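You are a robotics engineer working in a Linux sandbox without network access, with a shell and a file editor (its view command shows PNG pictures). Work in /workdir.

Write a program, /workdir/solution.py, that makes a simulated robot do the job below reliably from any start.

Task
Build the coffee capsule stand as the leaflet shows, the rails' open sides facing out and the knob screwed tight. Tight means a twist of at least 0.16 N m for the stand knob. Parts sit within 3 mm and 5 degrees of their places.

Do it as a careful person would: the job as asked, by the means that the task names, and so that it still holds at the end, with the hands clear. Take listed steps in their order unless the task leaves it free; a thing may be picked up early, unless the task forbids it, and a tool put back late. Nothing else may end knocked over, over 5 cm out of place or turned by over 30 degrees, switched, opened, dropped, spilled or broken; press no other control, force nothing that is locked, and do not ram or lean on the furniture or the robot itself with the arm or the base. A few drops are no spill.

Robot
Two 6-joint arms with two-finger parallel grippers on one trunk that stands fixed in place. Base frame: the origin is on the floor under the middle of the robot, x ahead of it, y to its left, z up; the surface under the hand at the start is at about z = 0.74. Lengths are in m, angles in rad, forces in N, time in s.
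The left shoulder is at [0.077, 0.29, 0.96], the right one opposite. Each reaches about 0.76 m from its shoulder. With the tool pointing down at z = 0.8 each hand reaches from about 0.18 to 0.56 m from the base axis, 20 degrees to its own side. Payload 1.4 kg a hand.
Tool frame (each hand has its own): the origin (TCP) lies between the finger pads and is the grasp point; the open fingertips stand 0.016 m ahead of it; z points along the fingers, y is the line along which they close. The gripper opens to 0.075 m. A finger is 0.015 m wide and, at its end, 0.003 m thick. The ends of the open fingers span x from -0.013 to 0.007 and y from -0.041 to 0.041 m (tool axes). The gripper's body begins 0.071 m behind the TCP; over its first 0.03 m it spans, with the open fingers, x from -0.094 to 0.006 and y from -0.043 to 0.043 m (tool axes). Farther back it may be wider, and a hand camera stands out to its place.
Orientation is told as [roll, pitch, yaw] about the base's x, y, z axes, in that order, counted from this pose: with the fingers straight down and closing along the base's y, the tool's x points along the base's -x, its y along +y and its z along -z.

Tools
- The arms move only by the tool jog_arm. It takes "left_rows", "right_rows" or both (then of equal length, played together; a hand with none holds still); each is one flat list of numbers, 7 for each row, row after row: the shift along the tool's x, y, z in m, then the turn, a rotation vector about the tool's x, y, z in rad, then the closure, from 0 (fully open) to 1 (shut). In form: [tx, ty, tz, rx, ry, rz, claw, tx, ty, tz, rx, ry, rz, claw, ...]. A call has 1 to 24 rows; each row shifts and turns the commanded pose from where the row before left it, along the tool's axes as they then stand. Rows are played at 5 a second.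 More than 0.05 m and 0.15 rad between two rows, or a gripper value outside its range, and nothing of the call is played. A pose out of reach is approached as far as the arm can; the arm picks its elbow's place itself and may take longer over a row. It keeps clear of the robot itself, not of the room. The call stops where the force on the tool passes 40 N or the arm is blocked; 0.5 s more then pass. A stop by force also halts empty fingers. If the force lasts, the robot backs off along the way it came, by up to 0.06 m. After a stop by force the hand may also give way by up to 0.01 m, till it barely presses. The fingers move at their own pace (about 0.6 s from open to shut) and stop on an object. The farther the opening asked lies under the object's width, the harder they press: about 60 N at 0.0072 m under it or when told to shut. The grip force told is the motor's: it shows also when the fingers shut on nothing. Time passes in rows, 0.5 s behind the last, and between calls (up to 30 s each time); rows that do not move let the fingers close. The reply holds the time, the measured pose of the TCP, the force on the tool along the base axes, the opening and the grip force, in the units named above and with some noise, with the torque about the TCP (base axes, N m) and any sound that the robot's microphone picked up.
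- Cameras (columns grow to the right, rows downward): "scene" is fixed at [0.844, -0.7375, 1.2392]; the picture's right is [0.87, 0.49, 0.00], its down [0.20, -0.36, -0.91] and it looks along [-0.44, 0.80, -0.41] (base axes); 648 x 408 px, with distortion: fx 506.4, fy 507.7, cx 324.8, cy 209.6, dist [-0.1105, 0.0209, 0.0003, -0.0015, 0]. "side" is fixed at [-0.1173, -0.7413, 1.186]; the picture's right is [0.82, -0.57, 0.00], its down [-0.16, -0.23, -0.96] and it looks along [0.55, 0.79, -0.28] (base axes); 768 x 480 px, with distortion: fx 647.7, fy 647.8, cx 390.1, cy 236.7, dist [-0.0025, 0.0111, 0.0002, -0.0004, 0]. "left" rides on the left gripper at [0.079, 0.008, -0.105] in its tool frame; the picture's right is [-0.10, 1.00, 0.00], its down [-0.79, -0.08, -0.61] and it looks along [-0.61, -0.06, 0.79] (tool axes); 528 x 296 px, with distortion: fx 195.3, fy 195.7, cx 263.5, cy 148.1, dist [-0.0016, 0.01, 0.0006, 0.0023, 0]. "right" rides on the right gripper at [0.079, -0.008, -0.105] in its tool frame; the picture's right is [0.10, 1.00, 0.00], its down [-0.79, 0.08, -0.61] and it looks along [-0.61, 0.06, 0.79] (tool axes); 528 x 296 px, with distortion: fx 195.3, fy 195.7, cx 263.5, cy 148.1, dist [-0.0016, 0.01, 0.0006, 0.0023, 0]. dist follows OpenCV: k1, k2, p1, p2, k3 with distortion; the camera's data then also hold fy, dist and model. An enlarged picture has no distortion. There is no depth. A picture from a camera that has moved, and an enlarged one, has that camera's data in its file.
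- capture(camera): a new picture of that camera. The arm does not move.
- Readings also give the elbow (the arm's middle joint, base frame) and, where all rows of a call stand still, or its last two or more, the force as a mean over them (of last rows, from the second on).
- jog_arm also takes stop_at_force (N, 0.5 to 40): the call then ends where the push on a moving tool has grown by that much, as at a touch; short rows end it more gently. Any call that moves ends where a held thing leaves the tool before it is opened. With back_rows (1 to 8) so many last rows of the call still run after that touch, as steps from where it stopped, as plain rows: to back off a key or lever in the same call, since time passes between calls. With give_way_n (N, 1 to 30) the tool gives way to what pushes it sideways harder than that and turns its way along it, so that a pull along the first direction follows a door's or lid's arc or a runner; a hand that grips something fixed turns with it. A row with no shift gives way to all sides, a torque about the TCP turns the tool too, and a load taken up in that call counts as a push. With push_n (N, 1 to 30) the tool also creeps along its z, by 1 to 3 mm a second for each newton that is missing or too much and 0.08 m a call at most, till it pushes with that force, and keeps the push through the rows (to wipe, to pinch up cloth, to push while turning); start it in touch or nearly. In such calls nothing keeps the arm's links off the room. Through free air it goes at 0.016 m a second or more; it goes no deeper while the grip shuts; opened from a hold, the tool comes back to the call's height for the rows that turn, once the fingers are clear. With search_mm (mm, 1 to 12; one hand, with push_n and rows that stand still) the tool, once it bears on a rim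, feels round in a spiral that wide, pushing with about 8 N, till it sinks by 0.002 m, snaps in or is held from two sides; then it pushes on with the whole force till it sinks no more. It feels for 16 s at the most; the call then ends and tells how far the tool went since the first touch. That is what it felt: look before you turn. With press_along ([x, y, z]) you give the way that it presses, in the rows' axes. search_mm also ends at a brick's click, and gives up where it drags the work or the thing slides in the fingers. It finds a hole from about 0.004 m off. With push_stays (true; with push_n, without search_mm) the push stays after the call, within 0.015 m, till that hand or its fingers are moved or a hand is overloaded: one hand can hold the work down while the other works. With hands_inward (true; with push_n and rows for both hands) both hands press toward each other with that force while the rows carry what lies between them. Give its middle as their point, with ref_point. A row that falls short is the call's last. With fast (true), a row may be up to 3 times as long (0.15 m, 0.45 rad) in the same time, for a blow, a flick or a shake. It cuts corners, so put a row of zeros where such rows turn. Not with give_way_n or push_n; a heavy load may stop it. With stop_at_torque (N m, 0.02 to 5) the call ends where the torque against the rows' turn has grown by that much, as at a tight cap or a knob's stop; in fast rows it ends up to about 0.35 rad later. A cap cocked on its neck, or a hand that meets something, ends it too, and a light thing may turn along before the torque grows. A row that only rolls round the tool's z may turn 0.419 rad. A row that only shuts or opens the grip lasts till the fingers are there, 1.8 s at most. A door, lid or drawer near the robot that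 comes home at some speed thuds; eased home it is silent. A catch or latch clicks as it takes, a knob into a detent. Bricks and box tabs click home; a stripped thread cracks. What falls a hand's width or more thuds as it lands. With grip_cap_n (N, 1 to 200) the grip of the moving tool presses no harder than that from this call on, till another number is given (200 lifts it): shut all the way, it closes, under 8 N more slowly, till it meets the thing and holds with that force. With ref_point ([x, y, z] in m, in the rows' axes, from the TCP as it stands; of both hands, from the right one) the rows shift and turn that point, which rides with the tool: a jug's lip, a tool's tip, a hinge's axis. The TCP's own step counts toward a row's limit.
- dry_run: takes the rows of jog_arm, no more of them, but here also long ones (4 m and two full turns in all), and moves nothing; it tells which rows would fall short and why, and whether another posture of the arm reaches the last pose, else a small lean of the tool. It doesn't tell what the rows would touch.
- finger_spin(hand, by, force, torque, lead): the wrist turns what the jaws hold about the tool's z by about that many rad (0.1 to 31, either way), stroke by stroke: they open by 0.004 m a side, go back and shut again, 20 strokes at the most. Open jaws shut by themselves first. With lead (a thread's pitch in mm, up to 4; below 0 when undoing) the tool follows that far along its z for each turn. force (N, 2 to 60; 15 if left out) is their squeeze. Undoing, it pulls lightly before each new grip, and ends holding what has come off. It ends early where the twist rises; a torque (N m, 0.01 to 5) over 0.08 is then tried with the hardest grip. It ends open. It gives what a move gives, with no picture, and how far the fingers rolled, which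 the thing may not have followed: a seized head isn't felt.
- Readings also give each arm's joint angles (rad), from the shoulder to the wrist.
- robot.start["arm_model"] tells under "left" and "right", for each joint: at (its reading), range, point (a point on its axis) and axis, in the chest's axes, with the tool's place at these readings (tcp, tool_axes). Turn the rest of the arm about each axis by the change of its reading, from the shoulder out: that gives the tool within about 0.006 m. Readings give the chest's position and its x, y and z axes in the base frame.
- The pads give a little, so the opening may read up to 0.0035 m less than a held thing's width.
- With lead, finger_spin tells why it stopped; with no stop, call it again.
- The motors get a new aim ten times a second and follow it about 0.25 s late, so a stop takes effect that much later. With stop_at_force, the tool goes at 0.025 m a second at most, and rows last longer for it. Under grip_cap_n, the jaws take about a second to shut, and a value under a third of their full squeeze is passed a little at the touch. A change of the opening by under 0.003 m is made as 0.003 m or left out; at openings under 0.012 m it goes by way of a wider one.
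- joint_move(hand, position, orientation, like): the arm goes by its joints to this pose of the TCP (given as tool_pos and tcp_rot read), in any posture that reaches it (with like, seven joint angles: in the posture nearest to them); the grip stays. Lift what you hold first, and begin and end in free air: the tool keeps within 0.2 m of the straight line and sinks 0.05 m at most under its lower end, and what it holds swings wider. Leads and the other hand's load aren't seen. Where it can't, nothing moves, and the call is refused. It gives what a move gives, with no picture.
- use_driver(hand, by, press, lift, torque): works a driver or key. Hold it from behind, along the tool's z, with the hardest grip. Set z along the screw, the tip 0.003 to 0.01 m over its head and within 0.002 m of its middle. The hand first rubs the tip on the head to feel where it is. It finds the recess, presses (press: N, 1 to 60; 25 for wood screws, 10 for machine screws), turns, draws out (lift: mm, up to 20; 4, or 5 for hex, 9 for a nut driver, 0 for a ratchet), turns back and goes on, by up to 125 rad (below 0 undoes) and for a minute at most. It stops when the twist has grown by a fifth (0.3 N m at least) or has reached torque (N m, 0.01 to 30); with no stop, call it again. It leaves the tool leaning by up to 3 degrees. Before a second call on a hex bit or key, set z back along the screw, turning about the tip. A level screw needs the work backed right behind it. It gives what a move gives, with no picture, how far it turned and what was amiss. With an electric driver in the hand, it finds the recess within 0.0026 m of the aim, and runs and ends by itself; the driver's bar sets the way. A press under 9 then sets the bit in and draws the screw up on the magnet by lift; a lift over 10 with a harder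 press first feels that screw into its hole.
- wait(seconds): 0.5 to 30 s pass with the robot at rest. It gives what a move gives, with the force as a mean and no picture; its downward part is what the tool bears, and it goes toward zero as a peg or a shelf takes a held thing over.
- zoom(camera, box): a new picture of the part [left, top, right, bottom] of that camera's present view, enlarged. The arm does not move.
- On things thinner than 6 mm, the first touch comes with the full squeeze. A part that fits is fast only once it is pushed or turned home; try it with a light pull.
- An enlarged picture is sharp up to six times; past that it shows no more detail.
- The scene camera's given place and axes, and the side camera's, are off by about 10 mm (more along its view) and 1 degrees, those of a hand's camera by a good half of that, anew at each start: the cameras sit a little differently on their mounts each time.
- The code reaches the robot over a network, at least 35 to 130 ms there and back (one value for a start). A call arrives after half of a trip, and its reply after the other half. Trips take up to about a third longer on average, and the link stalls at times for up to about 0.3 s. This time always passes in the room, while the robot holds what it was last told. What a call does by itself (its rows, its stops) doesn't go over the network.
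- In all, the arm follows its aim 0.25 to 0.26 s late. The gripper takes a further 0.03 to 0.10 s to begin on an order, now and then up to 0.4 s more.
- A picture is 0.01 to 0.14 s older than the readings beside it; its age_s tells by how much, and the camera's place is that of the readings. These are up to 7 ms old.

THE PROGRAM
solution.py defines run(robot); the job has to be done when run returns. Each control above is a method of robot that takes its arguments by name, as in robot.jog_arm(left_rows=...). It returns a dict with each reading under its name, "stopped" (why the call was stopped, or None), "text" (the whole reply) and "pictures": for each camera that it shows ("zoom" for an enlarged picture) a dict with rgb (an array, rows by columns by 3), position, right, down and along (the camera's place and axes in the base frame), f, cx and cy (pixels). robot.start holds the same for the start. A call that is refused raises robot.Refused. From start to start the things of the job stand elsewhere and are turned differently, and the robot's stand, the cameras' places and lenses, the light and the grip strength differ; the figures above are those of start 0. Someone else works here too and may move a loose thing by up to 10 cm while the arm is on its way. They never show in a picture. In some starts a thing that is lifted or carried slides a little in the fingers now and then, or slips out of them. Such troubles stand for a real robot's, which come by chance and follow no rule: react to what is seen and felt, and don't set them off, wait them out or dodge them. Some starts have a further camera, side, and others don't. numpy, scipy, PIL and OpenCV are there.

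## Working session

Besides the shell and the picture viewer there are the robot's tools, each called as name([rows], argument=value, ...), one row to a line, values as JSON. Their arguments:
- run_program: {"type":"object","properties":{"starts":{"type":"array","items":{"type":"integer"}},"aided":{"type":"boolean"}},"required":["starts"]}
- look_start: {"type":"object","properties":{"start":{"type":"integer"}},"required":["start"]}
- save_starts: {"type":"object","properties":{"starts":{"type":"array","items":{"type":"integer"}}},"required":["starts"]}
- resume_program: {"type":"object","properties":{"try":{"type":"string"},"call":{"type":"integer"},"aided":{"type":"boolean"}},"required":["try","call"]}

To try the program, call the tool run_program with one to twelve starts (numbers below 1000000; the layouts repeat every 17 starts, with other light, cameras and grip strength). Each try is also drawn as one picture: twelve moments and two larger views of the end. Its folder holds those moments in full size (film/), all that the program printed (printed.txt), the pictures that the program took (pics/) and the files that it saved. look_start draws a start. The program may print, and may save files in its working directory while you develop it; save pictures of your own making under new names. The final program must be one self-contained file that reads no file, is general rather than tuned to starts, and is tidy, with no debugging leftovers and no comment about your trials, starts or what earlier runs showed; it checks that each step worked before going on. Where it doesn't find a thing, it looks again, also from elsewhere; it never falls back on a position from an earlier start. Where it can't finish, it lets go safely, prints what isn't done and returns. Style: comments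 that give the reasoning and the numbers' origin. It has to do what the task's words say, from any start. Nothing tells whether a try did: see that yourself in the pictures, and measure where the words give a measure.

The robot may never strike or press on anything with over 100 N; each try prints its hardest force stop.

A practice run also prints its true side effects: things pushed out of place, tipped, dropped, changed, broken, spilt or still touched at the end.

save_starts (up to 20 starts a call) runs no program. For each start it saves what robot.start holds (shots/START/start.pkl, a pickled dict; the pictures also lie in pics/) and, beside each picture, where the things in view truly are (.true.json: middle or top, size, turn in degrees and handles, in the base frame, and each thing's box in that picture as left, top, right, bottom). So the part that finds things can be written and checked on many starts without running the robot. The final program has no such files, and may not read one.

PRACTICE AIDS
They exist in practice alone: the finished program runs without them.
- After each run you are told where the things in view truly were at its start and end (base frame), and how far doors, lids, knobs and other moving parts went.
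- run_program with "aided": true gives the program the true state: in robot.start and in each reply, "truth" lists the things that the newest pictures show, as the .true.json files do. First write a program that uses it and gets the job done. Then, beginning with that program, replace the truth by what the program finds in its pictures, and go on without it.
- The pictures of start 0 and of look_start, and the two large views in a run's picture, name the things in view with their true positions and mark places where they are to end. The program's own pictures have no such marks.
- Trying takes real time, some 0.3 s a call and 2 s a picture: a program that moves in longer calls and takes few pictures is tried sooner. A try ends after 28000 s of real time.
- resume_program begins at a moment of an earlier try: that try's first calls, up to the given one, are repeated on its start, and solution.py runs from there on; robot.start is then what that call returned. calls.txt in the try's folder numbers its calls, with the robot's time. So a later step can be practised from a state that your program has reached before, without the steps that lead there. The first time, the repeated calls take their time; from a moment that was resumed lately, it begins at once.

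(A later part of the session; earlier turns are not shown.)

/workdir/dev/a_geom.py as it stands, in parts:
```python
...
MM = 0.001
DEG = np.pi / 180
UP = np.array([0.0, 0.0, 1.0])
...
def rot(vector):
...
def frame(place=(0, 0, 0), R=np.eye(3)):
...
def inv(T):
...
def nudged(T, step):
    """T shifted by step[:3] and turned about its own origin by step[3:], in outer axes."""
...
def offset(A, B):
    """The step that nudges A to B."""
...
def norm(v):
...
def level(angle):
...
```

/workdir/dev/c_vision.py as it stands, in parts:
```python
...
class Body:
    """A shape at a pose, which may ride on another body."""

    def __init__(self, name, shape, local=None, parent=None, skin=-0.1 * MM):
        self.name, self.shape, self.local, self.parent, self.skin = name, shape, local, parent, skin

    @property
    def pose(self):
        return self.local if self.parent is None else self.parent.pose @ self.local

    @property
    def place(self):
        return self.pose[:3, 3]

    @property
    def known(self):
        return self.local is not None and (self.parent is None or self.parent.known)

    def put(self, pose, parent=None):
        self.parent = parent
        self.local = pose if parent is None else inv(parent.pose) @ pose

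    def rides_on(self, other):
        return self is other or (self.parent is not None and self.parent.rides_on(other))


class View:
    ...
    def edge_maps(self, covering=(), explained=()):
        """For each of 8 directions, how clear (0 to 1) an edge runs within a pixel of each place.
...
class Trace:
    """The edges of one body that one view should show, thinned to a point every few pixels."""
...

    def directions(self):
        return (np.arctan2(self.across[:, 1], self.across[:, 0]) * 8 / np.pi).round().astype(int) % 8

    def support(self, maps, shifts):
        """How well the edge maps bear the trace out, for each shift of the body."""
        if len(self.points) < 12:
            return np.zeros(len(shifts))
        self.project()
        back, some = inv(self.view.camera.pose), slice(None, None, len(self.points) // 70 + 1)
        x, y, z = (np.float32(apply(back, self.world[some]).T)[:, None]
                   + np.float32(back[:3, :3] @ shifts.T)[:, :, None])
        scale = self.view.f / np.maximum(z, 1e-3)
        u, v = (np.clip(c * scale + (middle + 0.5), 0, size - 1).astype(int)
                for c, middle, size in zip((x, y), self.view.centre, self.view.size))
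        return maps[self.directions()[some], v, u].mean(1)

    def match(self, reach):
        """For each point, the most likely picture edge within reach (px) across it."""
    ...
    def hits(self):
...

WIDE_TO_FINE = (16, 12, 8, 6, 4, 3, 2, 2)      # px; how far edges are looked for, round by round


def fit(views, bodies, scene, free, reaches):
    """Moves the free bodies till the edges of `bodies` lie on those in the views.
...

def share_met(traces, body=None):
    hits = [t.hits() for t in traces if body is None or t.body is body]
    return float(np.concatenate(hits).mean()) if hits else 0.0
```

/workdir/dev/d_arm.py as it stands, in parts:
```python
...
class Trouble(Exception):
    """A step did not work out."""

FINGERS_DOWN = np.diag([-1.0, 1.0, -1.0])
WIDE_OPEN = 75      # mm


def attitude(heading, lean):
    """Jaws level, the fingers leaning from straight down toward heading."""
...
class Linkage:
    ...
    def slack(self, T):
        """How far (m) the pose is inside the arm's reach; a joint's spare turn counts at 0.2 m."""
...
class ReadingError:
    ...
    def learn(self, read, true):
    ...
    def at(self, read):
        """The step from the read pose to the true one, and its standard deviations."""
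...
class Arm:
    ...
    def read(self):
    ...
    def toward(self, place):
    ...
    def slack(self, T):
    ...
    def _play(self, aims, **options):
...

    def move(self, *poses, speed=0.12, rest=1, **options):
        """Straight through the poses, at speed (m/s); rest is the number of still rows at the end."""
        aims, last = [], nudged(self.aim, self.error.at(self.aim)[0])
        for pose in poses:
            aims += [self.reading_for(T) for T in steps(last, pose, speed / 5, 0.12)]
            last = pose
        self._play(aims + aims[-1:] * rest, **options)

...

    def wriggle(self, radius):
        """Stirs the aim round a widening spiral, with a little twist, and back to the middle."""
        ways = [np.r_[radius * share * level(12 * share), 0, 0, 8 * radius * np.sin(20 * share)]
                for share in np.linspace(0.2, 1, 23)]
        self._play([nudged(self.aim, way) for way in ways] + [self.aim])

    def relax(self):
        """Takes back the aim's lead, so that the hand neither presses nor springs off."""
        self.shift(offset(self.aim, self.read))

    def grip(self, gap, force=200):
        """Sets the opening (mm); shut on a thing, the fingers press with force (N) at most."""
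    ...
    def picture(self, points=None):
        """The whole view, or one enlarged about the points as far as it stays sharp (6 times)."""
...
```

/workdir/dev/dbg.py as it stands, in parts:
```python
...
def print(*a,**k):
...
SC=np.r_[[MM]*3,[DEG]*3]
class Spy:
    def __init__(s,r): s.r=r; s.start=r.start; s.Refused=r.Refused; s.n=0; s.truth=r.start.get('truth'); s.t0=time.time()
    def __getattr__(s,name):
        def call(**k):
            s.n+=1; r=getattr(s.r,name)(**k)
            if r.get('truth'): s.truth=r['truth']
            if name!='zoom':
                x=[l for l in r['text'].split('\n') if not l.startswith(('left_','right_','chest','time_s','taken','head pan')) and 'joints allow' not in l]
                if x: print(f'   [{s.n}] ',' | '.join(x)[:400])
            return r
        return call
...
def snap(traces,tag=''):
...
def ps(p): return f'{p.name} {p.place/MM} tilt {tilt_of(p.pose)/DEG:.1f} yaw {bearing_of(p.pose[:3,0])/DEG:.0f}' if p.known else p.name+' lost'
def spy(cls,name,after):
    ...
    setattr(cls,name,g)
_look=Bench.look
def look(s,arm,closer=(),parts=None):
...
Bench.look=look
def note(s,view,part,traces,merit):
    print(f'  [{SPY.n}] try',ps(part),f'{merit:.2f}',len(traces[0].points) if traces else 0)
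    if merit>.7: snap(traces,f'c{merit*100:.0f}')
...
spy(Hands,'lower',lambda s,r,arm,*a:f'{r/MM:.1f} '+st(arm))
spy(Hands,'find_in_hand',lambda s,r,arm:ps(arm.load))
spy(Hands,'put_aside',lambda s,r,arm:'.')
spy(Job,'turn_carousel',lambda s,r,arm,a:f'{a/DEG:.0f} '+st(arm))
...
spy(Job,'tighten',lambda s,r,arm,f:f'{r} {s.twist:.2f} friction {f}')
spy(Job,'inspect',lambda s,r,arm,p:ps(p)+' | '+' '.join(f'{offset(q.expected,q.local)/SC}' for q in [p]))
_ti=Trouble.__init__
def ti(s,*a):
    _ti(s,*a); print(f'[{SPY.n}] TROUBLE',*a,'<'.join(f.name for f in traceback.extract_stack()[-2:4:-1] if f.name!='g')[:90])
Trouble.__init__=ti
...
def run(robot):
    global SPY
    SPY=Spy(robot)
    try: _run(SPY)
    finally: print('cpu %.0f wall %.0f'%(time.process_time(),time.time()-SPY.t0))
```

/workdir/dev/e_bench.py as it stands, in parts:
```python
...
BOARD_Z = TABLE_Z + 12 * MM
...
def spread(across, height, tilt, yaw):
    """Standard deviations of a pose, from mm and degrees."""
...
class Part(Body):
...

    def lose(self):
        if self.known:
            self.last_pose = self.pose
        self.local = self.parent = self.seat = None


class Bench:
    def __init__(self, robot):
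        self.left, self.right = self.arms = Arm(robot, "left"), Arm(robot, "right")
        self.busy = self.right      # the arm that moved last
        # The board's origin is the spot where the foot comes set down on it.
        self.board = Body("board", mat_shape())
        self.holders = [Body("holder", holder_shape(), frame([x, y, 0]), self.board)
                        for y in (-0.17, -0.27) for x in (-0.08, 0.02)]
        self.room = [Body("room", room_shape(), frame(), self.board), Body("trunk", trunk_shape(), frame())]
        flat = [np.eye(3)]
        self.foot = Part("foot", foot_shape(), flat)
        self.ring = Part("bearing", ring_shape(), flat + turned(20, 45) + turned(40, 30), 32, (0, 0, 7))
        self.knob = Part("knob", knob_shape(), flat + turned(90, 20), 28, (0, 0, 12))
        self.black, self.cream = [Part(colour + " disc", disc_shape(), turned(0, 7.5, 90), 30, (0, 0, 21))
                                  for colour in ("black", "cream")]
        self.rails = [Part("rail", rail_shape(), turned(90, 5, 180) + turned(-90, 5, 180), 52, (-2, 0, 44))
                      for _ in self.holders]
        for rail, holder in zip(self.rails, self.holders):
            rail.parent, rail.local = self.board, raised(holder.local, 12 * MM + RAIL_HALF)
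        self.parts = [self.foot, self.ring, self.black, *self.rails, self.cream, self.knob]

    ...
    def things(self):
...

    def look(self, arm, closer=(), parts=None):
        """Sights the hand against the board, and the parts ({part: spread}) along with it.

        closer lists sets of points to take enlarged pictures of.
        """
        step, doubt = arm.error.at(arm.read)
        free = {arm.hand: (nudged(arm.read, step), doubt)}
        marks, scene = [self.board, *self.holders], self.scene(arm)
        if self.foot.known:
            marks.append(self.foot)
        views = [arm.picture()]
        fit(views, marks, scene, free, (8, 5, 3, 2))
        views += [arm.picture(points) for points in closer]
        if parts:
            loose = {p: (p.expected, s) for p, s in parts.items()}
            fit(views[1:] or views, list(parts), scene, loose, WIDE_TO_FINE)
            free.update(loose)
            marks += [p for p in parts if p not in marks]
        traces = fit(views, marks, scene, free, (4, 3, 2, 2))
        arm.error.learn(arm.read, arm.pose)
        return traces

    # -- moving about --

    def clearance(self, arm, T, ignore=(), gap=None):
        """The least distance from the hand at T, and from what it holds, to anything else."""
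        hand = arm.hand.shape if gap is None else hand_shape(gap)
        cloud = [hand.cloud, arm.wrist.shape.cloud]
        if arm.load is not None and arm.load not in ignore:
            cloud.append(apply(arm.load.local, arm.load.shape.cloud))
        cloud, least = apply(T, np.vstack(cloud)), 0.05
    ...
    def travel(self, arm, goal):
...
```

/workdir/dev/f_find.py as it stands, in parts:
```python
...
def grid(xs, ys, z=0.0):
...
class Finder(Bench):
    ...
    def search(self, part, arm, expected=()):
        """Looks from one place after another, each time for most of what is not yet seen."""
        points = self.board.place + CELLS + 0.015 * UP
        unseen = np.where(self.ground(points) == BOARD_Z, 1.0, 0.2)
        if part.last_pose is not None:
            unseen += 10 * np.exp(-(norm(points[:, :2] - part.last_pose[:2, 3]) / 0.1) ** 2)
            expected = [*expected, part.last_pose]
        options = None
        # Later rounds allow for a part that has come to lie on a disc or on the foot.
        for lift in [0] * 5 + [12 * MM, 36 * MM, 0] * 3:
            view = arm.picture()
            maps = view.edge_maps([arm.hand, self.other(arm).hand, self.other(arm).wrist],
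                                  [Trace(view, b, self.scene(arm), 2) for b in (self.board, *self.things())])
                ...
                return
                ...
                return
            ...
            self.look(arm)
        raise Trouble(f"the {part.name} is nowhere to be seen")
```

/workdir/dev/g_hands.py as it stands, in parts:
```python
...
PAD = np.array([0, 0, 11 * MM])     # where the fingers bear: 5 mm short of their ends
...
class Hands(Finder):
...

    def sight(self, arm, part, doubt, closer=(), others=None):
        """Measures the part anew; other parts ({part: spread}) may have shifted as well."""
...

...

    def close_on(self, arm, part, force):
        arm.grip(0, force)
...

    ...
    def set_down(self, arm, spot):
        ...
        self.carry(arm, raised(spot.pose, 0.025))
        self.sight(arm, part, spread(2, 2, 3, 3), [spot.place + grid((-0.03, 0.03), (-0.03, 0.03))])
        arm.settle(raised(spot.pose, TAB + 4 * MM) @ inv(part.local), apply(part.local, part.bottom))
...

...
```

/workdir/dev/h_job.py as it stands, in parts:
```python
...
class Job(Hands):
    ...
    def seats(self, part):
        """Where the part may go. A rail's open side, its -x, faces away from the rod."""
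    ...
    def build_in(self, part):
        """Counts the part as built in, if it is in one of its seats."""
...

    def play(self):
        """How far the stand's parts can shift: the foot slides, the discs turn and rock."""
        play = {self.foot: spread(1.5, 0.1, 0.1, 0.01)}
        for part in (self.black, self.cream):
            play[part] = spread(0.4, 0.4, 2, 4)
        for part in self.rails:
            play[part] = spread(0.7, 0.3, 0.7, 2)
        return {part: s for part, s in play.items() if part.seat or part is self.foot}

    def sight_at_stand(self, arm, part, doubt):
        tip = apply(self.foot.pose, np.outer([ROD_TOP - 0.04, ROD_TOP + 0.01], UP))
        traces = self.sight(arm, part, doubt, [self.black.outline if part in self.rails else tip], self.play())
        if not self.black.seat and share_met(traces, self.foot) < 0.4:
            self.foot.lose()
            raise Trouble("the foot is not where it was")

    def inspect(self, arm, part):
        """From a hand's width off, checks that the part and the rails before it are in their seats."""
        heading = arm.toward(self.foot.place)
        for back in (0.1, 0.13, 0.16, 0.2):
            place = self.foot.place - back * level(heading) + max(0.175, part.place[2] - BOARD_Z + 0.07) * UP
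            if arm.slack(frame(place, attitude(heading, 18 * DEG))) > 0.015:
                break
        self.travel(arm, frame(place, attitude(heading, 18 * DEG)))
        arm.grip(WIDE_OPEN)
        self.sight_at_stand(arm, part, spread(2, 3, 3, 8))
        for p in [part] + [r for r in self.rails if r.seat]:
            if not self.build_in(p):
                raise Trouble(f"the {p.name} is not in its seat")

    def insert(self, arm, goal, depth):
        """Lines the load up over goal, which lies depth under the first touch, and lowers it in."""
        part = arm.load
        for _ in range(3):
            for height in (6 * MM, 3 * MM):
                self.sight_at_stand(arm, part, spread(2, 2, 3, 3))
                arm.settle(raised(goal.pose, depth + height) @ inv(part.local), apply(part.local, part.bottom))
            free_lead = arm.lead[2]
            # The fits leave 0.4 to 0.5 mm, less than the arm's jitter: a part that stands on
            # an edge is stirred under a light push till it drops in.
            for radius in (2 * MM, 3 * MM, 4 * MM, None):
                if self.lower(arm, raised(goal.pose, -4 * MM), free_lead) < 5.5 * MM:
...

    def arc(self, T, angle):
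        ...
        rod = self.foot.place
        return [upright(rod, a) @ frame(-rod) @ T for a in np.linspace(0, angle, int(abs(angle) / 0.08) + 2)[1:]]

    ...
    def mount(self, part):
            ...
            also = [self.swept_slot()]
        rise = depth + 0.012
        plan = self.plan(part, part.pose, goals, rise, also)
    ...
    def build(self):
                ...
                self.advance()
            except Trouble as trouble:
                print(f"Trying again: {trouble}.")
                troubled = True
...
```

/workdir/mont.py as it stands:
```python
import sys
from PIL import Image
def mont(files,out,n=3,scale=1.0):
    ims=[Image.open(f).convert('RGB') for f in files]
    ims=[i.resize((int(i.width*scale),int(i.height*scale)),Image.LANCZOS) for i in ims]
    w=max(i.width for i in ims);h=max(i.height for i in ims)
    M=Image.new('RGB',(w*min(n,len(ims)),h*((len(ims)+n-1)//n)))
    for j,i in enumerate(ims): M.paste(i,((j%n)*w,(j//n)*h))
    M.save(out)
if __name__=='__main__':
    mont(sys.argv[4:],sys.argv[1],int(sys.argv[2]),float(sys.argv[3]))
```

run_program(starts=[12], aided=true)

```text
start 12: the program ran to its end; ended at 4015 s after 2910 calls; force stops 0; side effects: none; picture: runs/011_start12/film.png
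truly, at the start (base frame, m): thrust bearing middle [0.381, 0.146, 0.756], turned 109.0 degrees; black stand disc middle [0.339, 0.338, 0.764], turned -28.0 degrees; capsule rail middle [0.478, -0.17, 0.821], turned -90.0 degrees; capsule rail middle [0.478, -0.27, 0.821], turned -90.0 degrees; capsule rail middle [0.378, -0.17, 0.821], turned -90.0 degrees; capsule rail middle [0.378, -0.27, 0.821], turned -90.0 degrees; cream stand disc middle [0.555, 0.231, 0.764], turned -18.0 degrees; stand knob middle [0.318, -0.05, 0.763], turned -132.0 degrees; capsule stand foot middle [0.46, 0.0, 0.845], turned -90.0 degrees; green work board middle [0.43, 0.0, 0.752], turned -90.0 degrees
truly, at the end (base frame, m): thrust bearing middle [0.46, 0.0, 0.772], turned 79.0 degrees; black stand disc middle [0.46, -0.001, 0.789], turned -7.0 degrees; capsule rail middle [0.466, 0.041, 0.845], turned 172.0 degrees; capsule rail middle [0.456, -0.042, 0.845], turned -7.0 degrees; capsule rail middle [0.502, -0.006, 0.845], turned 82.0 degrees; capsule rail middle [0.419, 0.005, 0.845], turned -98.0 degrees; cream stand disc middle [0.46, 0.0, 0.915], turned -7.0 degrees; stand knob middle [0.318, -0.05, 0.763], turned -132.0 degrees; letter box door of flat 8 middle [0.292, -0.596, 1.007], turned to 0.0 degrees (shut 0.0, open 88.0); letter flap of flat 8 middle [0.292, -0.596, 1.04], turned to -0.0 degrees (shut 0.0, open 80.0); letter box door of flat 6 middle [0.292, -0.596, 1.132], turned to 0.0 degrees (shut 0.0, open 88.0); letter box lock of flat 7 middle [0.462, -0.61, 0.99], turned to 0.0 degrees (shut 0.0, open 90.0); letter box door of flat 7 middle [0.562, -0.596, 1.007], turned to 0.0 degrees (shut 0.0, open 88.0); letter flap of flat 7 middle [0.562, -0.596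, 1.04], turned to -0.0 degrees (shut 0.0, open 80.0); letter box door of flat 5 middle [0.562, -0.596, 1.132], turned to 0.0 degrees (shut 0.0, open 88.0)
truly, parts that move: letter box door of flat 8 turns from 0 (shut) to 88 (open) degrees: 0 at the start, 0 to 0 on the way, 0 at the end; letter box door of flat 6 turns from 0 (shut) to 88 (open) degrees: 0 at the start, 0 to 0 on the way, 0 at the end; letter box lock of flat 7 turns from 0 (shut) to 90 (open) degrees: 0 at the start, 0 to 0 on the way, 0 at the end; letter box door of flat 7 turns from 0 (shut) to 88 (open) degrees: 0 at the start, 0 to 0 on the way, 0 at the end; letter flap of flat 7 turns from 0 (shut) to 80 (open) degrees: -0 at the start, -0 to -0 on the way, -0 at the end; letter flap of flat 8 turns from 0 (shut) to 80 (open) degrees: -0 at the start, -0 to -0 on the way, -0 at the end; letter box lock of flat 8 turns from 0 (shut) to 90 (open) degrees: 0 at the start, 0 to 0 on the way, 0 at the end; letter box lock of flat 5 turns from 0 (shut) to 90 (open) degrees: 0 at the start, 0 to 0 on the way, 0 at the end
```

```bash
cd /workdir; ./lg 011_start12 150 | grep -v "lower\|grasp" | head -60; tail -n 3 runs/011_start12/log.txt;  grep TROUBLE runs/011_start12/log.txt | cut -d' ' -f3- | sort | uniq -c
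```

```text
[4] find_mount 0.9951456310679612 [-1.4 1.3 -2.5 -0.1 -0.1 0.1] 
[5] first_fix True [ 1.4 2.9 0.1 0.4 0.6 -0.9] mat [113. 143. 114.] 
[11] find_mount 0.985 [ 5.5 -1.9 -7. -0.1 0.1 0.1] 
[12] first_fix True [-2.5 2.5 -0.4 -0.3 -3.3 4.7] mat [ 96. 130. 109.] 
[16] find_board [458.6 -2.9 752. ] 
[18] search foot [458.6 -2.6 751.5] tilt 0.1 yaw 4 
[20] search black disc [337.5 337.7 749.9] tilt 0.0 yaw 62 
[30] search cream disc [552.6 227.9 752.3] tilt 0.1 yaw 72 (4s)
[32] search knob [316.8 -53.7 750.7] tilt 0.2 yaw -5 
[49] search bearing [380.2 144.2 750.5] tilt 0.1 yaw -0 (6s)
[49] plan bearing left lean 35 from -15 to seat -41 
[121] inspect bearing [458.2 -3.2 767.6] tilt 0.2 yaw -26 | [-0.4 0.5 0.1 -0.2 -0.1 -0. ] 
[121] plan black disc left lean 40 from 47 to seat -41 
[138] find_in_hand black disc [456. -0.3 939.6] tilt 1.5 yaw -26 
[171] inspect black disc [458.9 -3.1 777.5] tilt 0.2 yaw -25 | [-0.1 0.3 1. 0. 0.1 0. ] 
[171] plan rail right lean 35 from 0 to slot 65 
[206] turn_carousel -73 r lead [ 0.1 0.5 -3.4 -0. 0.3 -0.4] F [-2. -1.6 0.1] Mz 0.04 gap 51.8 
[214] TROUBLE the rail is not in its seat inspect<mount<advance<build
[218] search rail [416.5 2.7 843.6] tilt 3.0 yaw -7 
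[218] plan rail right lean 40 from 0 to slot 84 
[262] turn_carousel -92 r lead [ 1.7 0.2 -3.4 -0.2 0.1 -0.4] F [-1.9 -3. -0.6] Mz 0.01 gap 51.8 
[270] TROUBLE the rail is not in its seat inspect<mount<advance<build
[274] search rail [417.3 3.6 844.6] tilt 2.8 yaw -7 
[274] plan rail right lean 40 from 0 to slot 84 
[313] turn_carousel -92 r lead [ 0.6 -0.5 -3.4 -0.4 -0. -0.3] F [-1.8 -2.2 -1. ] Mz 0.02 gap 51.8 
[321] TROUBLE the rail is not in its seat inspect<mount<advance<build
[325] search rail [418.3 1.7 845.6] tilt 0.1 yaw -8 
[325] plan rail right lean 40 from 0 to slot 83 
[368] inspect rail [454.3 -42.6 844.8] tilt 0.2 yaw 83 | [ 0.8 -0.8 0.2 0.5 0.5 -0. ] 
[368] plan cream disc left lean 40 from -33 to seat -22 
 [380] stopped in row 4 (left hand): the held thing left the tool; the commanded pose is now the measured one
[380] TROUBLE the left arm stopped: stopped in row 4 (left hand): the held thing left the tool; the commanded pose is now the measured one _play<move<
[389] search cream disc [546. 230. 751.5] tilt 0.2 yaw 72 
[389] plan cream disc left lean 40 from -33 to seat -22 
[457] TROUBLE the rail is not in its seat inspect<mount<advance<build
[586] TROUBLE the rail is nowhere to be seen search<advance<build
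[716] TROUBLE the rail is nowhere to be seen search<advance<build
[847] TROUBLE the rail is nowhere to be seen search<advance<build
[976] TROUBLE the rail is nowhere to be seen search<advance<build
[1105] TROUBLE the rail is nowhere to be seen search<advance<build
[1232] TROUBLE the rail is nowhere to be seen search<advance<build
[1361] TROUBLE the rail is nowhere to be seen search<advance<build
[1490] TROUBLE the rail is nowhere to be seen search<advance<build
[1618] TROUBLE the rail is nowhere to be seen search<advance<build
[1746] TROUBLE the rail is nowhere to be seen search<advance<build
[1875] TROUBLE the rail is nowhere to be seen search<advance<build
[2005] TROUBLE the rail is nowhere to be seen search<advance<build
[2134] TROUBLE the rail is nowhere to be seen search<advance<build
[2263] TROUBLE the rail is nowhere to be seen search<advance<build
[2392] TROUBLE the rail is nowhere to be seen search<advance<build
[2521] TROUBLE the rail is nowhere to be seen search<advance<build
[2650] TROUBLE the rail is nowhere to be seen search<advance<build
[2780] TROUBLE the rail is nowhere to be seen search<advance<build
[2909] TROUBLE the rail is nowhere to be seen search<advance<build
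[2909] TROUBLE too many tries have failed build
Stopped, as too many tries have failed. Not done: rail, knob
cpu 2207 wall 6525
[2909] TROUBLE too many tries have failed build
Stopped, as too many tries have failed. Not done: rail, knob
cpu 2207 wall 6525
      1 the left arm stopped: stopped in row 4 (left hand): the held thing left the tool; the commanded pose is now the measured one _play<move<carry<mount<advance<build
      4 the rail is not in its seat inspect<mount<advance<build
     19 the rail is nowhere to be seen search<advance<build
      1 too many tries have failed build
```

```bash
cd /workdir && f=runs/011_start12; awk -F'[][]' '($2>=128&&$2<=145)||($2>=180&&$2<=218)||($2>=262&&$2<=270)||($2>=313&&$2<=321)||($2>=400&&$2<=460)' $f/log.txt | grep -v "TROUBLE\|plan" | cut -c1-210; for n in 0016 0121 0171 0214 0270 0368 0457; do stat -c "%n %y" $f/d/$n.png | cut -c18-48; done; cd $f/d; python3 ../../../mont.py ../../../v/a.png 1 0.8 0138.png 0214.png 0321.png 0457.png
```

```text
  [128] look l 1.0/0.1 board:100 black:98(1.1/0.4)
[130] grasp l lead [ 0.5 1.8 0.8 0. -0.2 0.1] F [0.7 0.2 0.5] Mz -0.03 gap 28.5 off [-0.5 0.3 -0.1 0.1 -0.1 0.1] 
  [133] look l 0.7/0.0 board:100 *black:98(0.2/0.2)
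  [137] look l 0.2/0.1 board:83 foot:55(0.3/0.0) *black:29(1.5/0.5)
[138] find_in_hand black disc [456. -0.3 939.6] tilt 1.5 yaw -26 
  [141] look l 0.2/0.0 board:100 foot:96(0.3/0.0) *black:99(0.5/0.1)
[183] grasp r lead [ 0.8 -0.5 -0.2 -0.2 -0.1 0.1] F [-0.3 0.4 0.7] Mz -0.02 gap 51.8 off [-0.5 -0.7 -0.7 0. 0.2 -0.1] 
  [186] look r 0.6/0.1 board:100 foot:89 *rail:92(0.5/0.5)
  [190] look r 2.4/0.4 board:100 foot:77(0.6/0.0) black:99(1.0/0.2) *rail:90(0.0/0.5)
  [194] look r 0.2/0.1 board:100 foot:85(0.1/0.0) black:100(0.1/0.1) *rail:87(0.1/0.1)
[204] lower 2.4 r lead [ 1.8 0.9 -5.1 0.3 -0.1 0.1] F [2.1 0.5 4.1] Mz 0.0 gap 51.8 
[206] turn_carousel -73 r lead [ 0.1 0.5 -3.4 -0. 0.3 -0.4] F [-2. -1.6 0.1] Mz 0.04 gap 51.8 
  [214] look r 1.4/0.2 board:100 foot:85(0.3/0.0) black:95(1.2/3.8) rail:78(5.8/2.5)
  [217] try rail [457.4  35.4 844.1] tilt 2.1 yaw -113 0.46 323
  [218] try rail [416.5   2.7 843.6] tilt 3.0 yaw -7 1.03 404
[218] search rail [416.5 2.7 843.6] tilt 3.0 yaw -7 
[262] turn_carousel -92 r lead [ 1.7 0.2 -3.4 -0.2 0.1 -0.4] F [-1.9 -3. -0.6] Mz 0.01 gap 51.8 
  [270] look r 0.5/0.0 board:100 foot:85(1.4/0.0) black:96(1.1/3.6) rail:75(2.4/3.4) rail:82(5.9/1.0)
[313] turn_carousel -92 r lead [ 0.6 -0.5 -3.4 -0.4 -0. -0.3] F [-1.8 -2.2 -1. ] Mz 0.02 gap 51.8 
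  [321] look r 0.4/0.1 board:100 foot:90(0.2/0.0) black:99(0.9/3.6) rail:98(0.8/2.6) rail:95(0.7/0.4) rail:81(5.7/1.1)
  [402] look l 0.9/0.1 board:99 foot:99 *cream:96(0.3/0.1)
  [406] look l 1.3/0.4 board:100 foot:100(1.9/0.0) rail:100(0.3/0.5) rail:96(0.3/1.3) rail:92(0.9/0.6) rail:100(0.9/1.0) *cream:96(0.1/0.1)
  [411] look l 0.7/0.3 board:100 foot:100(1.0/0.0) rail:100(0.2/0.0) rail:96(0.2/0.4) rail:97(0.3/0.3) rail:91(0.1/0.2) *cream:96(0.0/0.0)
[421] lower 30.3 l lead [ 1.7 -0.5 -3.5 -0.3 -0.4 0.1] F [ 1.8 -1.2 5.3] Mz 0.0 gap 28.8 
[422] lower 30.6 l lead [ 1.8 -0.5 -3.8 -0. 0.2 -0.2] F [ 2.5 -1.4 3. ] Mz 0.07 gap 28.8 
[423] lower 30.4 l lead [ 1. -0.2 -3.6 -0.2 -0.2 -0.1] F [ 3. -1.8 1.9] Mz 0.02 gap 28.8 
[424] lower 30.1 l lead [ 0.3 -0.9 -3.3 -0.1 0. -0.2] F [-6.5 4.9 -0.2] Mz 0.14 gap 28.8 
  [428] look l 0.2/0.1 board:100 foot:100(0.4/0.0) rail:94(0.1/3.4) rail:95(0.1/0.4) rail:88(0.4/0.3) rail:100(0.1/0.4) *cream:97(0.1/0.1)
  [434] look l 0.4/0.1 board:100 foot:100(0.5/0.0) rail:100(0.5/0.7) rail:94(0.2/0.1) rail:91(0.2/0.2) rail:95(0.2/0.1) *cream:96(0.0/0.0)
[441] lower 29.3 l lead [ 3.7 -0.6 -7.5 -0.1 -0.4 0. ] F [ 1.5 -2.4 7. ] Mz 0.03 gap 28.8 
[442] lower 29.4 l lead [ 3.9 -0.9 -7.6 0.2 -0.2 -0. ] F [ 0.2 -0.8 5.2] Mz 0.01 gap 28.8 
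[443] lower 29.1 l lead [ 4.1 -0.6 -7.3 -0.2 -0.3 0.1] F [-3.6 2.5 1.7] Mz -0.02 gap 28.8 
[449] lower 4.0 l lead [ 3.5 0.1 -5.8 -0.4 -1. -0.1] F [ 1.1 -1.6 6. ] Mz 0.03 gap 28.8 
  [457] look l 1.6/0.3 board:100 foot:96(0.5/0.0) black:94(0.4/0.8) rail:89(0.2/0.1) rail:92(0.8/0.7) rail:100(1.1/1.4) cream:95(2.1/0.3)
  [460] try rail [498.3  -7.7 846. ] tilt 0.8 yaw 173 0.06 0
d/0016.png 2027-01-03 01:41:08.
d/0121.png 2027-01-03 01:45:57.
d/0171.png 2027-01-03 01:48:10.
d/0214.png 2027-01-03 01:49:27.
d/0270.png 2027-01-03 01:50:52.
d/0368.png 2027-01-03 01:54:13.
d/0457.png 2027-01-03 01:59:03.Traceback (most recent call last):
  File "/workdir/runs/011_start12/d/../../../mont.py", line 11, in <module>
    mont(sys.argv[4:],sys.argv[1],int(sys.argv[2]),float(sys.argv[3]))
    ~~~~^^^^^^^^^^^^^^^^^^^^^^^^^^^^^^^^^^^^^^^^^^^^^^^^^^^^^^^^^^^^^^
  File "/workdir/runs/011_start12/d/../../../mont.py", line 4, in mont
    ims=[Image.open(f).convert('RGB') for f in files]
         ~~~~~~~~~~^^^
    fp = builtins.open(filename, "rb")
FileNotFoundError: [Errno 2] No such file or directory: '0138.png'
```

View /workdir/v/a.png

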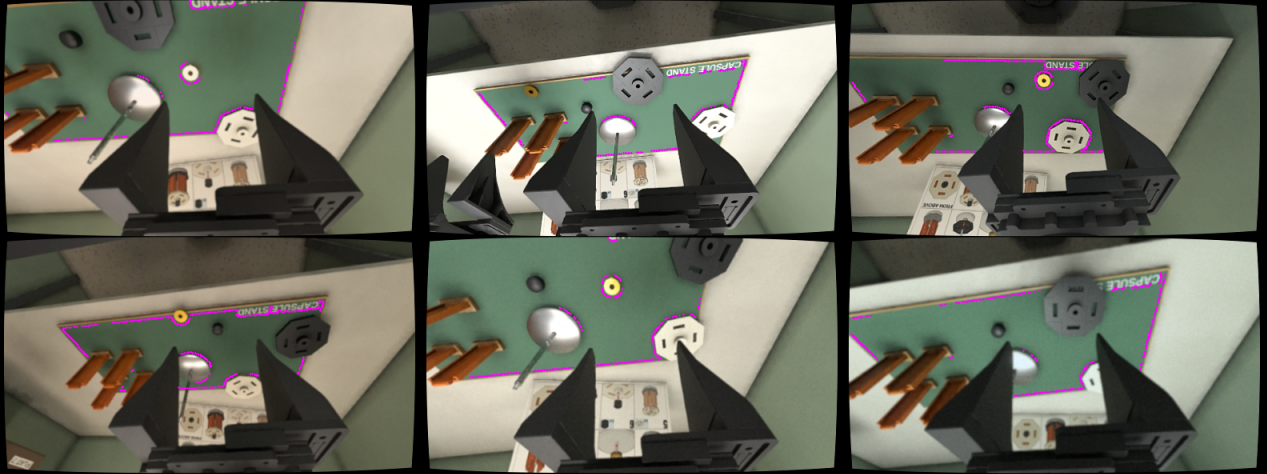

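```bash
cd /workdir/runs/011_start12/d; python3 ../../../mont.py ../../../v/a.png 1 0.8 0137.png 0214.png 0411.png 0457.png; ls ../pics | wc -l; du -sh ..; df -h /workdir | tail -1; sed -n '100,106p' ../calls.txt | cut -c1-150
```

```text
4394
655M	..
/dev/vda        252G  2.5G   79G   4% /
100 98.9 s jog_arm
101 99.7 s jog_arm
102 100.4 s jog_arm
103 101.2 s jog_arm
104 106.6 s jog_arm
105 111.9 s jog_arm
106 117.3 s jog_arm
```

View /workdir/v/a.png

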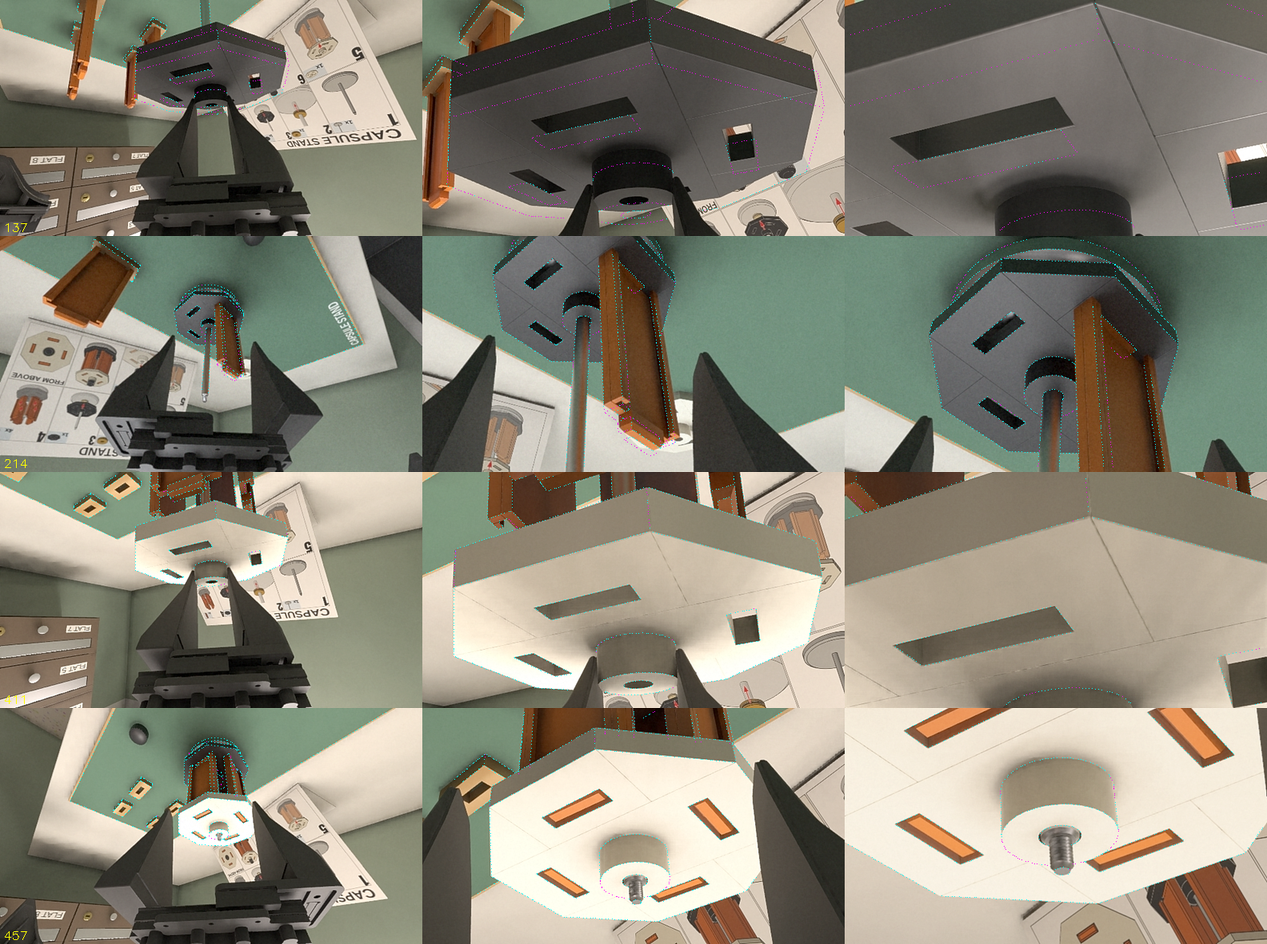

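```bash
cd /workdir/runs; for r in 005_start3 005_start7 005_start12 008_start12 008_start3 008_start7 009_start12 010_start12; do echo $r $(find $r -type f -printf '%TT\n' | sort | sed -n '1p;2p;$p' | cut -c1-8) $(stat -c %y $r/log.* | cut -c12-19); done; ls 011_start12/pics | head -8; python3 - <<'E'
import glob,os,re,numpy as np
for r in ['011_start12','009_start12','010_start12']:
    C=[l.split() for l in open(r+'/calls.txt') if re.match(r'\d+ [\d.]+ s',l)]
    t=np.array([float(c[1]) for c in C]); z=np.cumsum([c[3]=='zoom' for c in C]); j=np.cumsum([c[3]!='zoom' for c in C])
    F=sorted((int(os.path.basename(f)[:4]),os.path.getmtime(f)) for f in glob.glob(r+'/d/0*.png')); F=[f for f in F if f[0]<460]
    n=np.array([f[0] for f in F])-1; w=np.array([f[1] for f in F])
    A=np.diff(np.c_[t[n],z[n],j[n]],axis=0); print(r,np.linalg.lstsq(A,np.diff(w),rcond=None)[0],A.sum(0),w[-1]-w[0])
E
rm -rf 011_start12/pics
```

```text
005_start3 00:00:00 00:00:00 00:19:57 00:19:57
005_start7 00:00:00 00:00:00 00:19:57 00:19:57
005_start12 00:00:00 00:00:00 00:19:55 00:19:55
008_start12 00:00:00 00:00:00 00:34:44 00:34:44
008_start3 00:00:00 00:00:00 00:34:49 00:34:49
008_start7 00:00:00 00:00:00 00:34:47 00:34:47
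009_start12 00:00:00 00:00:00 00:45:22 00:45:22
010_start12 00:00:00 00:00:00 01:08:27 01:08:27
000_left.json
000_left.png
000_right.json
000_right.png
000_scene.json
000_scene.png
000_side.json
000_side.png
011_start12 [ 3.75696977 -2.25774419 -0.74585591] [454.1 174.  276. ] 1084.1720457077026
009_start12 [1.20129028 1.13295691 0.34305767] [242.4 126.  168. ] 474.0224266052246
010_start12 [ 3.1744192  -1.32192144 -0.75046291] [529.4  78.  333. ] 1322.7800559997559
```

```bash
cd /workdir/dev && ../lg 011_start12 90 | grep lower | head -14 | cut -c1-50 | paste - - ; python3 - <<'E'
def sub(f,*pairs):
    s=open(f).read()
    for a,b in zip(pairs[::2],pairs[1::2]):
        if isinstance(a,tuple):
            i=s.index(a[0]); j=s.index(a[1],i) if a[1] else len(s); s=s[:i]+b+s[j:]
        else:
            assert a in s,(f,a); s=s.replace(a,b)
    open(f,'w').write(s)
import inspect
open('ed.py','w').write('''def sub(f,*pairs):
    s=open(f).read()
    for a,b in zip(pairs[::2],pairs[1::2]):
        if isinstance(a,tuple):
            i=s.index(a[0]); j=s.index(a[1],i) if a[1] else len(s); s=s[:i]+b+s[j:]
        else:
            assert a in s,(f,a); s=s.replace(a,b)
    open(f,'w').write(s)
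''')
sub('c_vision.py',("def share_met",None),'''def share_met(traces, body=None):
    """The share of edges that were met. Short ones count nearly like long ones, or a rail
    that has slid along itself would pass."""
    met = total = 0.0
    for t in traces:
        if body in (None, t.body):
            _, edge, lengths = np.unique(t.labels, return_inverse=True, return_counts=True)
            weights = np.minimum(1, 12 / lengths[edge]) ** 0.75
            met, total = met + weights @ t.hits(), total + weights.sum()
    return met / max(total, 1)
''')
sub('e_bench.py',("    def look(self","    # -- moving about"),'''    def measure(self, arm, views, parts):
        """Fits the hand to the board, and the parts ({part: spread}) along with it.

        The first view is the whole one; what is found there leads on to the enlarged ones.
        """
        step, doubt = arm.error.at(arm.read)
        arm.hand.local = nudged(arm.read, step)
        hand, loose = {arm.hand: (arm.pose, doubt)}, {p: (p.local, s) for p, s in parts.items()}
        marks = [b for b in (self.board, *self.holders, self.foot) if b.known]
        scene = self.scene(arm)
        fit(views[:1], marks, scene, hand, (8, 5, 3, 2))
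        if parts:
            moving = [b for b in self.things() if any(b.rides_on(p) for p in parts)]
            fit(views[:1], moving, scene, loose, (8, 6, 4, 3))
            fit(views[1:], moving, scene, loose, (8, 6, 4, 3))
            marks += [b for b in moving if b not in marks]
        return fit(views, marks, scene, hand | loose, (4, 3, 2, 2))

    def look(self, arm):
        self.measure(arm, [arm.picture()], {})
        arm.error.learn(arm.read, arm.pose)

''',("    @property\n    def expected","    def lose"),"")
sub('g_hands.py',("    def sight(self","    def close_on"),'''    def sight(self, arm, part, doubt, closer=None, others=None):
        """Measures the part anew; other parts ({part: spread}) may have shifted as well.

        The enlarged picture shows the part, or else the points given as closer.
        """
        parts = {**(others or {}), part: doubt}
        views = [arm.picture(), arm.picture(part.outline if closer is None else closer)]
        before = [p.local for p in parts]
        traces = self.measure(arm, views, parts)
        if share_met(traces, part) < 0.75:
            for p, local in zip(parts, before):
                p.local = local
            if part is arm.load:
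                self.find_in_hand(arm, views[0])
            traces = self.measure(arm, views, parts)
        if share_met(traces, part) < 0.6:
            for p, local in zip(parts, before):
                p.local = local
            raise Trouble(f"the {part.name} is not where it should be")
        arm.error.learn(arm.read, arm.pose)
        return traces

    def find_in_hand(self, arm, view):
        """Between flat pads a part can slide along them and pivot about the line of the jaws."""
        part, maps, pad, scored = arm.load, view.edge_maps(), arm.pose @ frame(PAD), []
        shifts = grid(*[np.arange(-20, 21, 1.0) * MM] * 2)[:, [0, 2, 1]] @ pad[:3, :3].T
        for pivot in np.r_[-45:-12:3, -12:12:1, 12:46:3] * DEG:
            ghost = Body(part.name, part.shape, pad @ frame(R=rot([0, pivot, 0])) @ inv(pad) @ part.pose)
            support = Trace(view, ghost, [ghost, arm.hand]).support(maps, shifts)
            scored.append((support.max(), frame(shifts[support.argmax()]) @ ghost.pose))
        part.put(max(scored, key=lambda s: s[0])[1], arm.hand)

''',"spread(2, 2, 3, 3), [spot.place + grid((-0.03, 0.03), (-0.03, 0.03))])","spread(2, 2, 3, 3))")
sub('c_vision.py',"        back, some = inv(self.view.camera.pose), slice(None, None, len(self.points) // 70 + 1)\n",
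'''        weights = np.cumsum(self.importance())
        back, some = inv(self.view.camera.pose), np.unique(np.searchsorted(weights, np.linspace(0, weights[-1], 70)))
''',("def share_met",None),'''def share_met(traces, body=None):
    traces = [t for t in traces if body in (None, t.body)]
    return sum(t.importance() @ t.hits() for t in traces) / max(1, sum(t.importance().sum() for t in traces))
''',"    def directions(self):",'''    def importance(self):
        """Short edges count nearly like long ones, or a rail that slid along itself would pass."""
        _, edge, lengths = np.unique(self.labels, return_inverse=True, return_counts=True)
        return np.minimum(1, 12 / lengths[edge]) ** 0.75

    def directions(self):''',"WIDE_TO_FINE = (16, 12, 8, 6, 4, 3, 2, 2)      # px; how far edges are looked for, round by round\n\n\n","")
sub('f_find.py',"WIDE_TO_FINE","(16, 12, 8, 6, 4, 3, 2, 2)","raise Trouble(f\"the {part.name} is nowhere","raise Hopeless(f\"the {part.name} is nowhere")
sub('d_arm.py',("    def wriggle","    def relax"),'''    def wriggle(self, radius):
        """Draws a star about the aim, from hardly pressing to the present push."""
        ways = [np.r_[radius * np.sin(k * np.pi / 3) * level(k * np.pi / 17) + 7 * MM * (1 - k / 48) * UP,
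                      0, 0, 4 * radius * np.sin(k * np.pi / 8)] for k in range(1, 49)]
        self._play([nudged(self.aim, way) for way in ways])

''',"speed=0.12, rest=1","speed=0.18, rest=1","speed / 5, 0.12)","speed / 5, 0.135)",'''

FINGERS_DOWN =''','''

class Hopeless(Exception):
    """Trying again would not help."""


FINGERS_DOWN =''')
sub('e_bench.py',"52, (-2, 0, 44)","52, (-2, 0, 36)")
sub('h_job.py',("    def play(self)","    def insert(self"),'''    def play(self):
        """How the stand may have shifted as a whole: the foot can slide, the carousel turn."""
        play = {self.foot: spread(0.7, 0.1, 0.05, 0.01)}
        return play | {disc: spread(0.2, 0.1, 0.5, 3) for disc in (self.black, self.cream) if disc.seat}

    def inspect(self, arm, part):
        """From a hand's width off, checks that the part and the rails before it are in their seats."""
        heading = arm.toward(self.foot.place)
        for back in (0.1, 0.13, 0.16, 0.2):
            place = self.foot.place - back * level(heading) + max(0.175, part.place[2] - BOARD_Z + 0.07) * UP
            if arm.slack(frame(place, attitude(heading, 18 * DEG))) > 0.015:
                break
        self.travel(arm, frame(place, attitude(heading, 18 * DEG)))
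        arm.grip(WIDE_OPEN)
        play, rails = self.play(), []
        if part in self.rails:
            # Loaded on one side, the black disc rocks by up to 3 degrees and takes the rails along.
            part.put(min(self.seats(part), key=lambda s: norm(s.place - part.place)).pose, self.black)
            rails = [r for r in self.rails if r.seat]
            for rail in rails:
                rail.local = rail.seat.local
            self.sight(arm, self.black, spread(0.4, 0.4, 3, 5), others=play)
            play |= {rail: spread(1, 0.3, 1, 2) for rail in rails}
        self.sight(arm, part, spread(2, 3, 3, 5), np.vstack([p.outline for p in (part, *rails)]), play)
        for p in (part, *rails):
            if not self.build_in(p):
                raise Trouble(f"the {p.name} is not in its seat")

    def sight_over(self, arm):
        """Measures the load together with the stand below it."""
        part = arm.load
        traces = self.sight(arm, part, spread(2, 2, 3, 3), np.vstack([part.outline, part.outline - 0.03 * UP]),
                            self.play())
        if not self.black.seat and share_met(traces, self.foot) < 0.4:
            self.foot.lose()
            raise Trouble("the foot is not where it was")

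''',"self.sight_at_stand(arm, part, spread(2, 2, 3, 3))","self.sight_over(arm)",
"for radius in (2 * MM, 3 * MM, 4 * MM, None):","for radius in (5.5 * MM, 8 * MM, None):","rise = depth + 0.012","rise = depth + 0.02",
"int(abs(angle) / 0.08)","int(abs(angle) / 0.125)","    except Trouble as trouble:\n        print(f\"Stopped","    except (Trouble, Hopeless) as trouble:\n        print(f\"Stopped")
sub('dbg.py',("_look=Bench.look","def note"),'''_meas=Bench.measure
def meas(s,arm,views,parts):
    T=arm.pose; P={p:p.local for p in parts or {}}; tr=_meas(s,arm,views,parts); snap(tr)
    names=list(dict.fromkeys(x.body for x in tr if x.body.name!='holder')); d=lambda a,b:'%.1f/%.1f'%(norm(offset(a,b)[:3])/MM,norm(offset(a,b)[3:])/DEG)
    print(f'  [{SPY.n}] look',arm.side[0],d(T,arm.pose),' '.join(f"{'*'*(b is arm.load)}{b.name[:5]}:{100*share_met(tr,b):.0f}"+(f'({d(P[b],b.local)})' if b in P else '') for b in names))
    return tr
Bench.measure=meas
_fih=Hands.find_in_hand
def fih(s,arm,v):
    P=arm.load.pose; _fih(s,arm,v); print(f'[{SPY.n}] find_in_hand',arm.load.name,offset(P,arm.load.pose)/SC)
Hands.find_in_hand=fih
''',"spy(Hands,'find_in_hand',lambda s,r,arm:ps(arm.load))\n","","offset(q.expected,q.local)","offset(q.seat.local,q.local)",
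"    _ti(s,*a); print","    SPY.bad+=1; _ti(s,*a); print","s.n=0;","s.n=0; s.bad=0;","            s.n+=1; r=","            if s.bad>7 or s.n>1100: raise Abort()\n            s.n+=1; r=","class Spy:","class Abort(BaseException): pass\nclass Spy:",
"    finally: print('cpu","    except Abort: print('ABORT')\n    finally: print('cpu")
E
./mk.sh dbg.py
```

```text
[82] lower 21.3 l lead [-0.5 0.8 -7.8 0.5 0.8 0. ]	[85] lower 13.0 l lead [-1.6 3.3 -9.5 0.8 1.2 -0.2
[86] lower 12.6 l lead [-3.2 1. -9.1 1. 1.2 -0.3] 	[87] lower 13.1 l lead [-1.7 2.9 -9.6 0.6 1.1 -0.3
[103] lower 11.9 l lead [ 0.9 -0.4 -8.1 0.1 0.4 0.	[104] lower 12.0 l lead [ 0.9 -0.5 -8.2 0.2 0.5 -0
[105] lower 11.8 l lead [ 1. -0.5 -8. 0.1 0.4 -0.1	[106] lower 0.2 l lead [ 1.6 -1. 3.6 -0.6 -0.6 -0.
[113] lower -0.5 l lead [ 2.7 -0.1 -0.4 -0.5 -0.5 	[153] lower 12.1 l lead [ 2.8 -0.3 -5.5 -0.1 0. -0
[154] lower 8.0 l lead [ 4. -0.9 -1.4 -0.2 -0.3 -0	[155] lower -1.3 l lead [ 3.8 -0.1 7.8 -0.8 -1. -0
[163] lower -0.6 l lead [ 4. -0.1 2.7 -0.3 -0.7 0.	[204] lower 2.4 r lead [ 1.8 0.9 -5.1 0.3 -0.1 0.1
```

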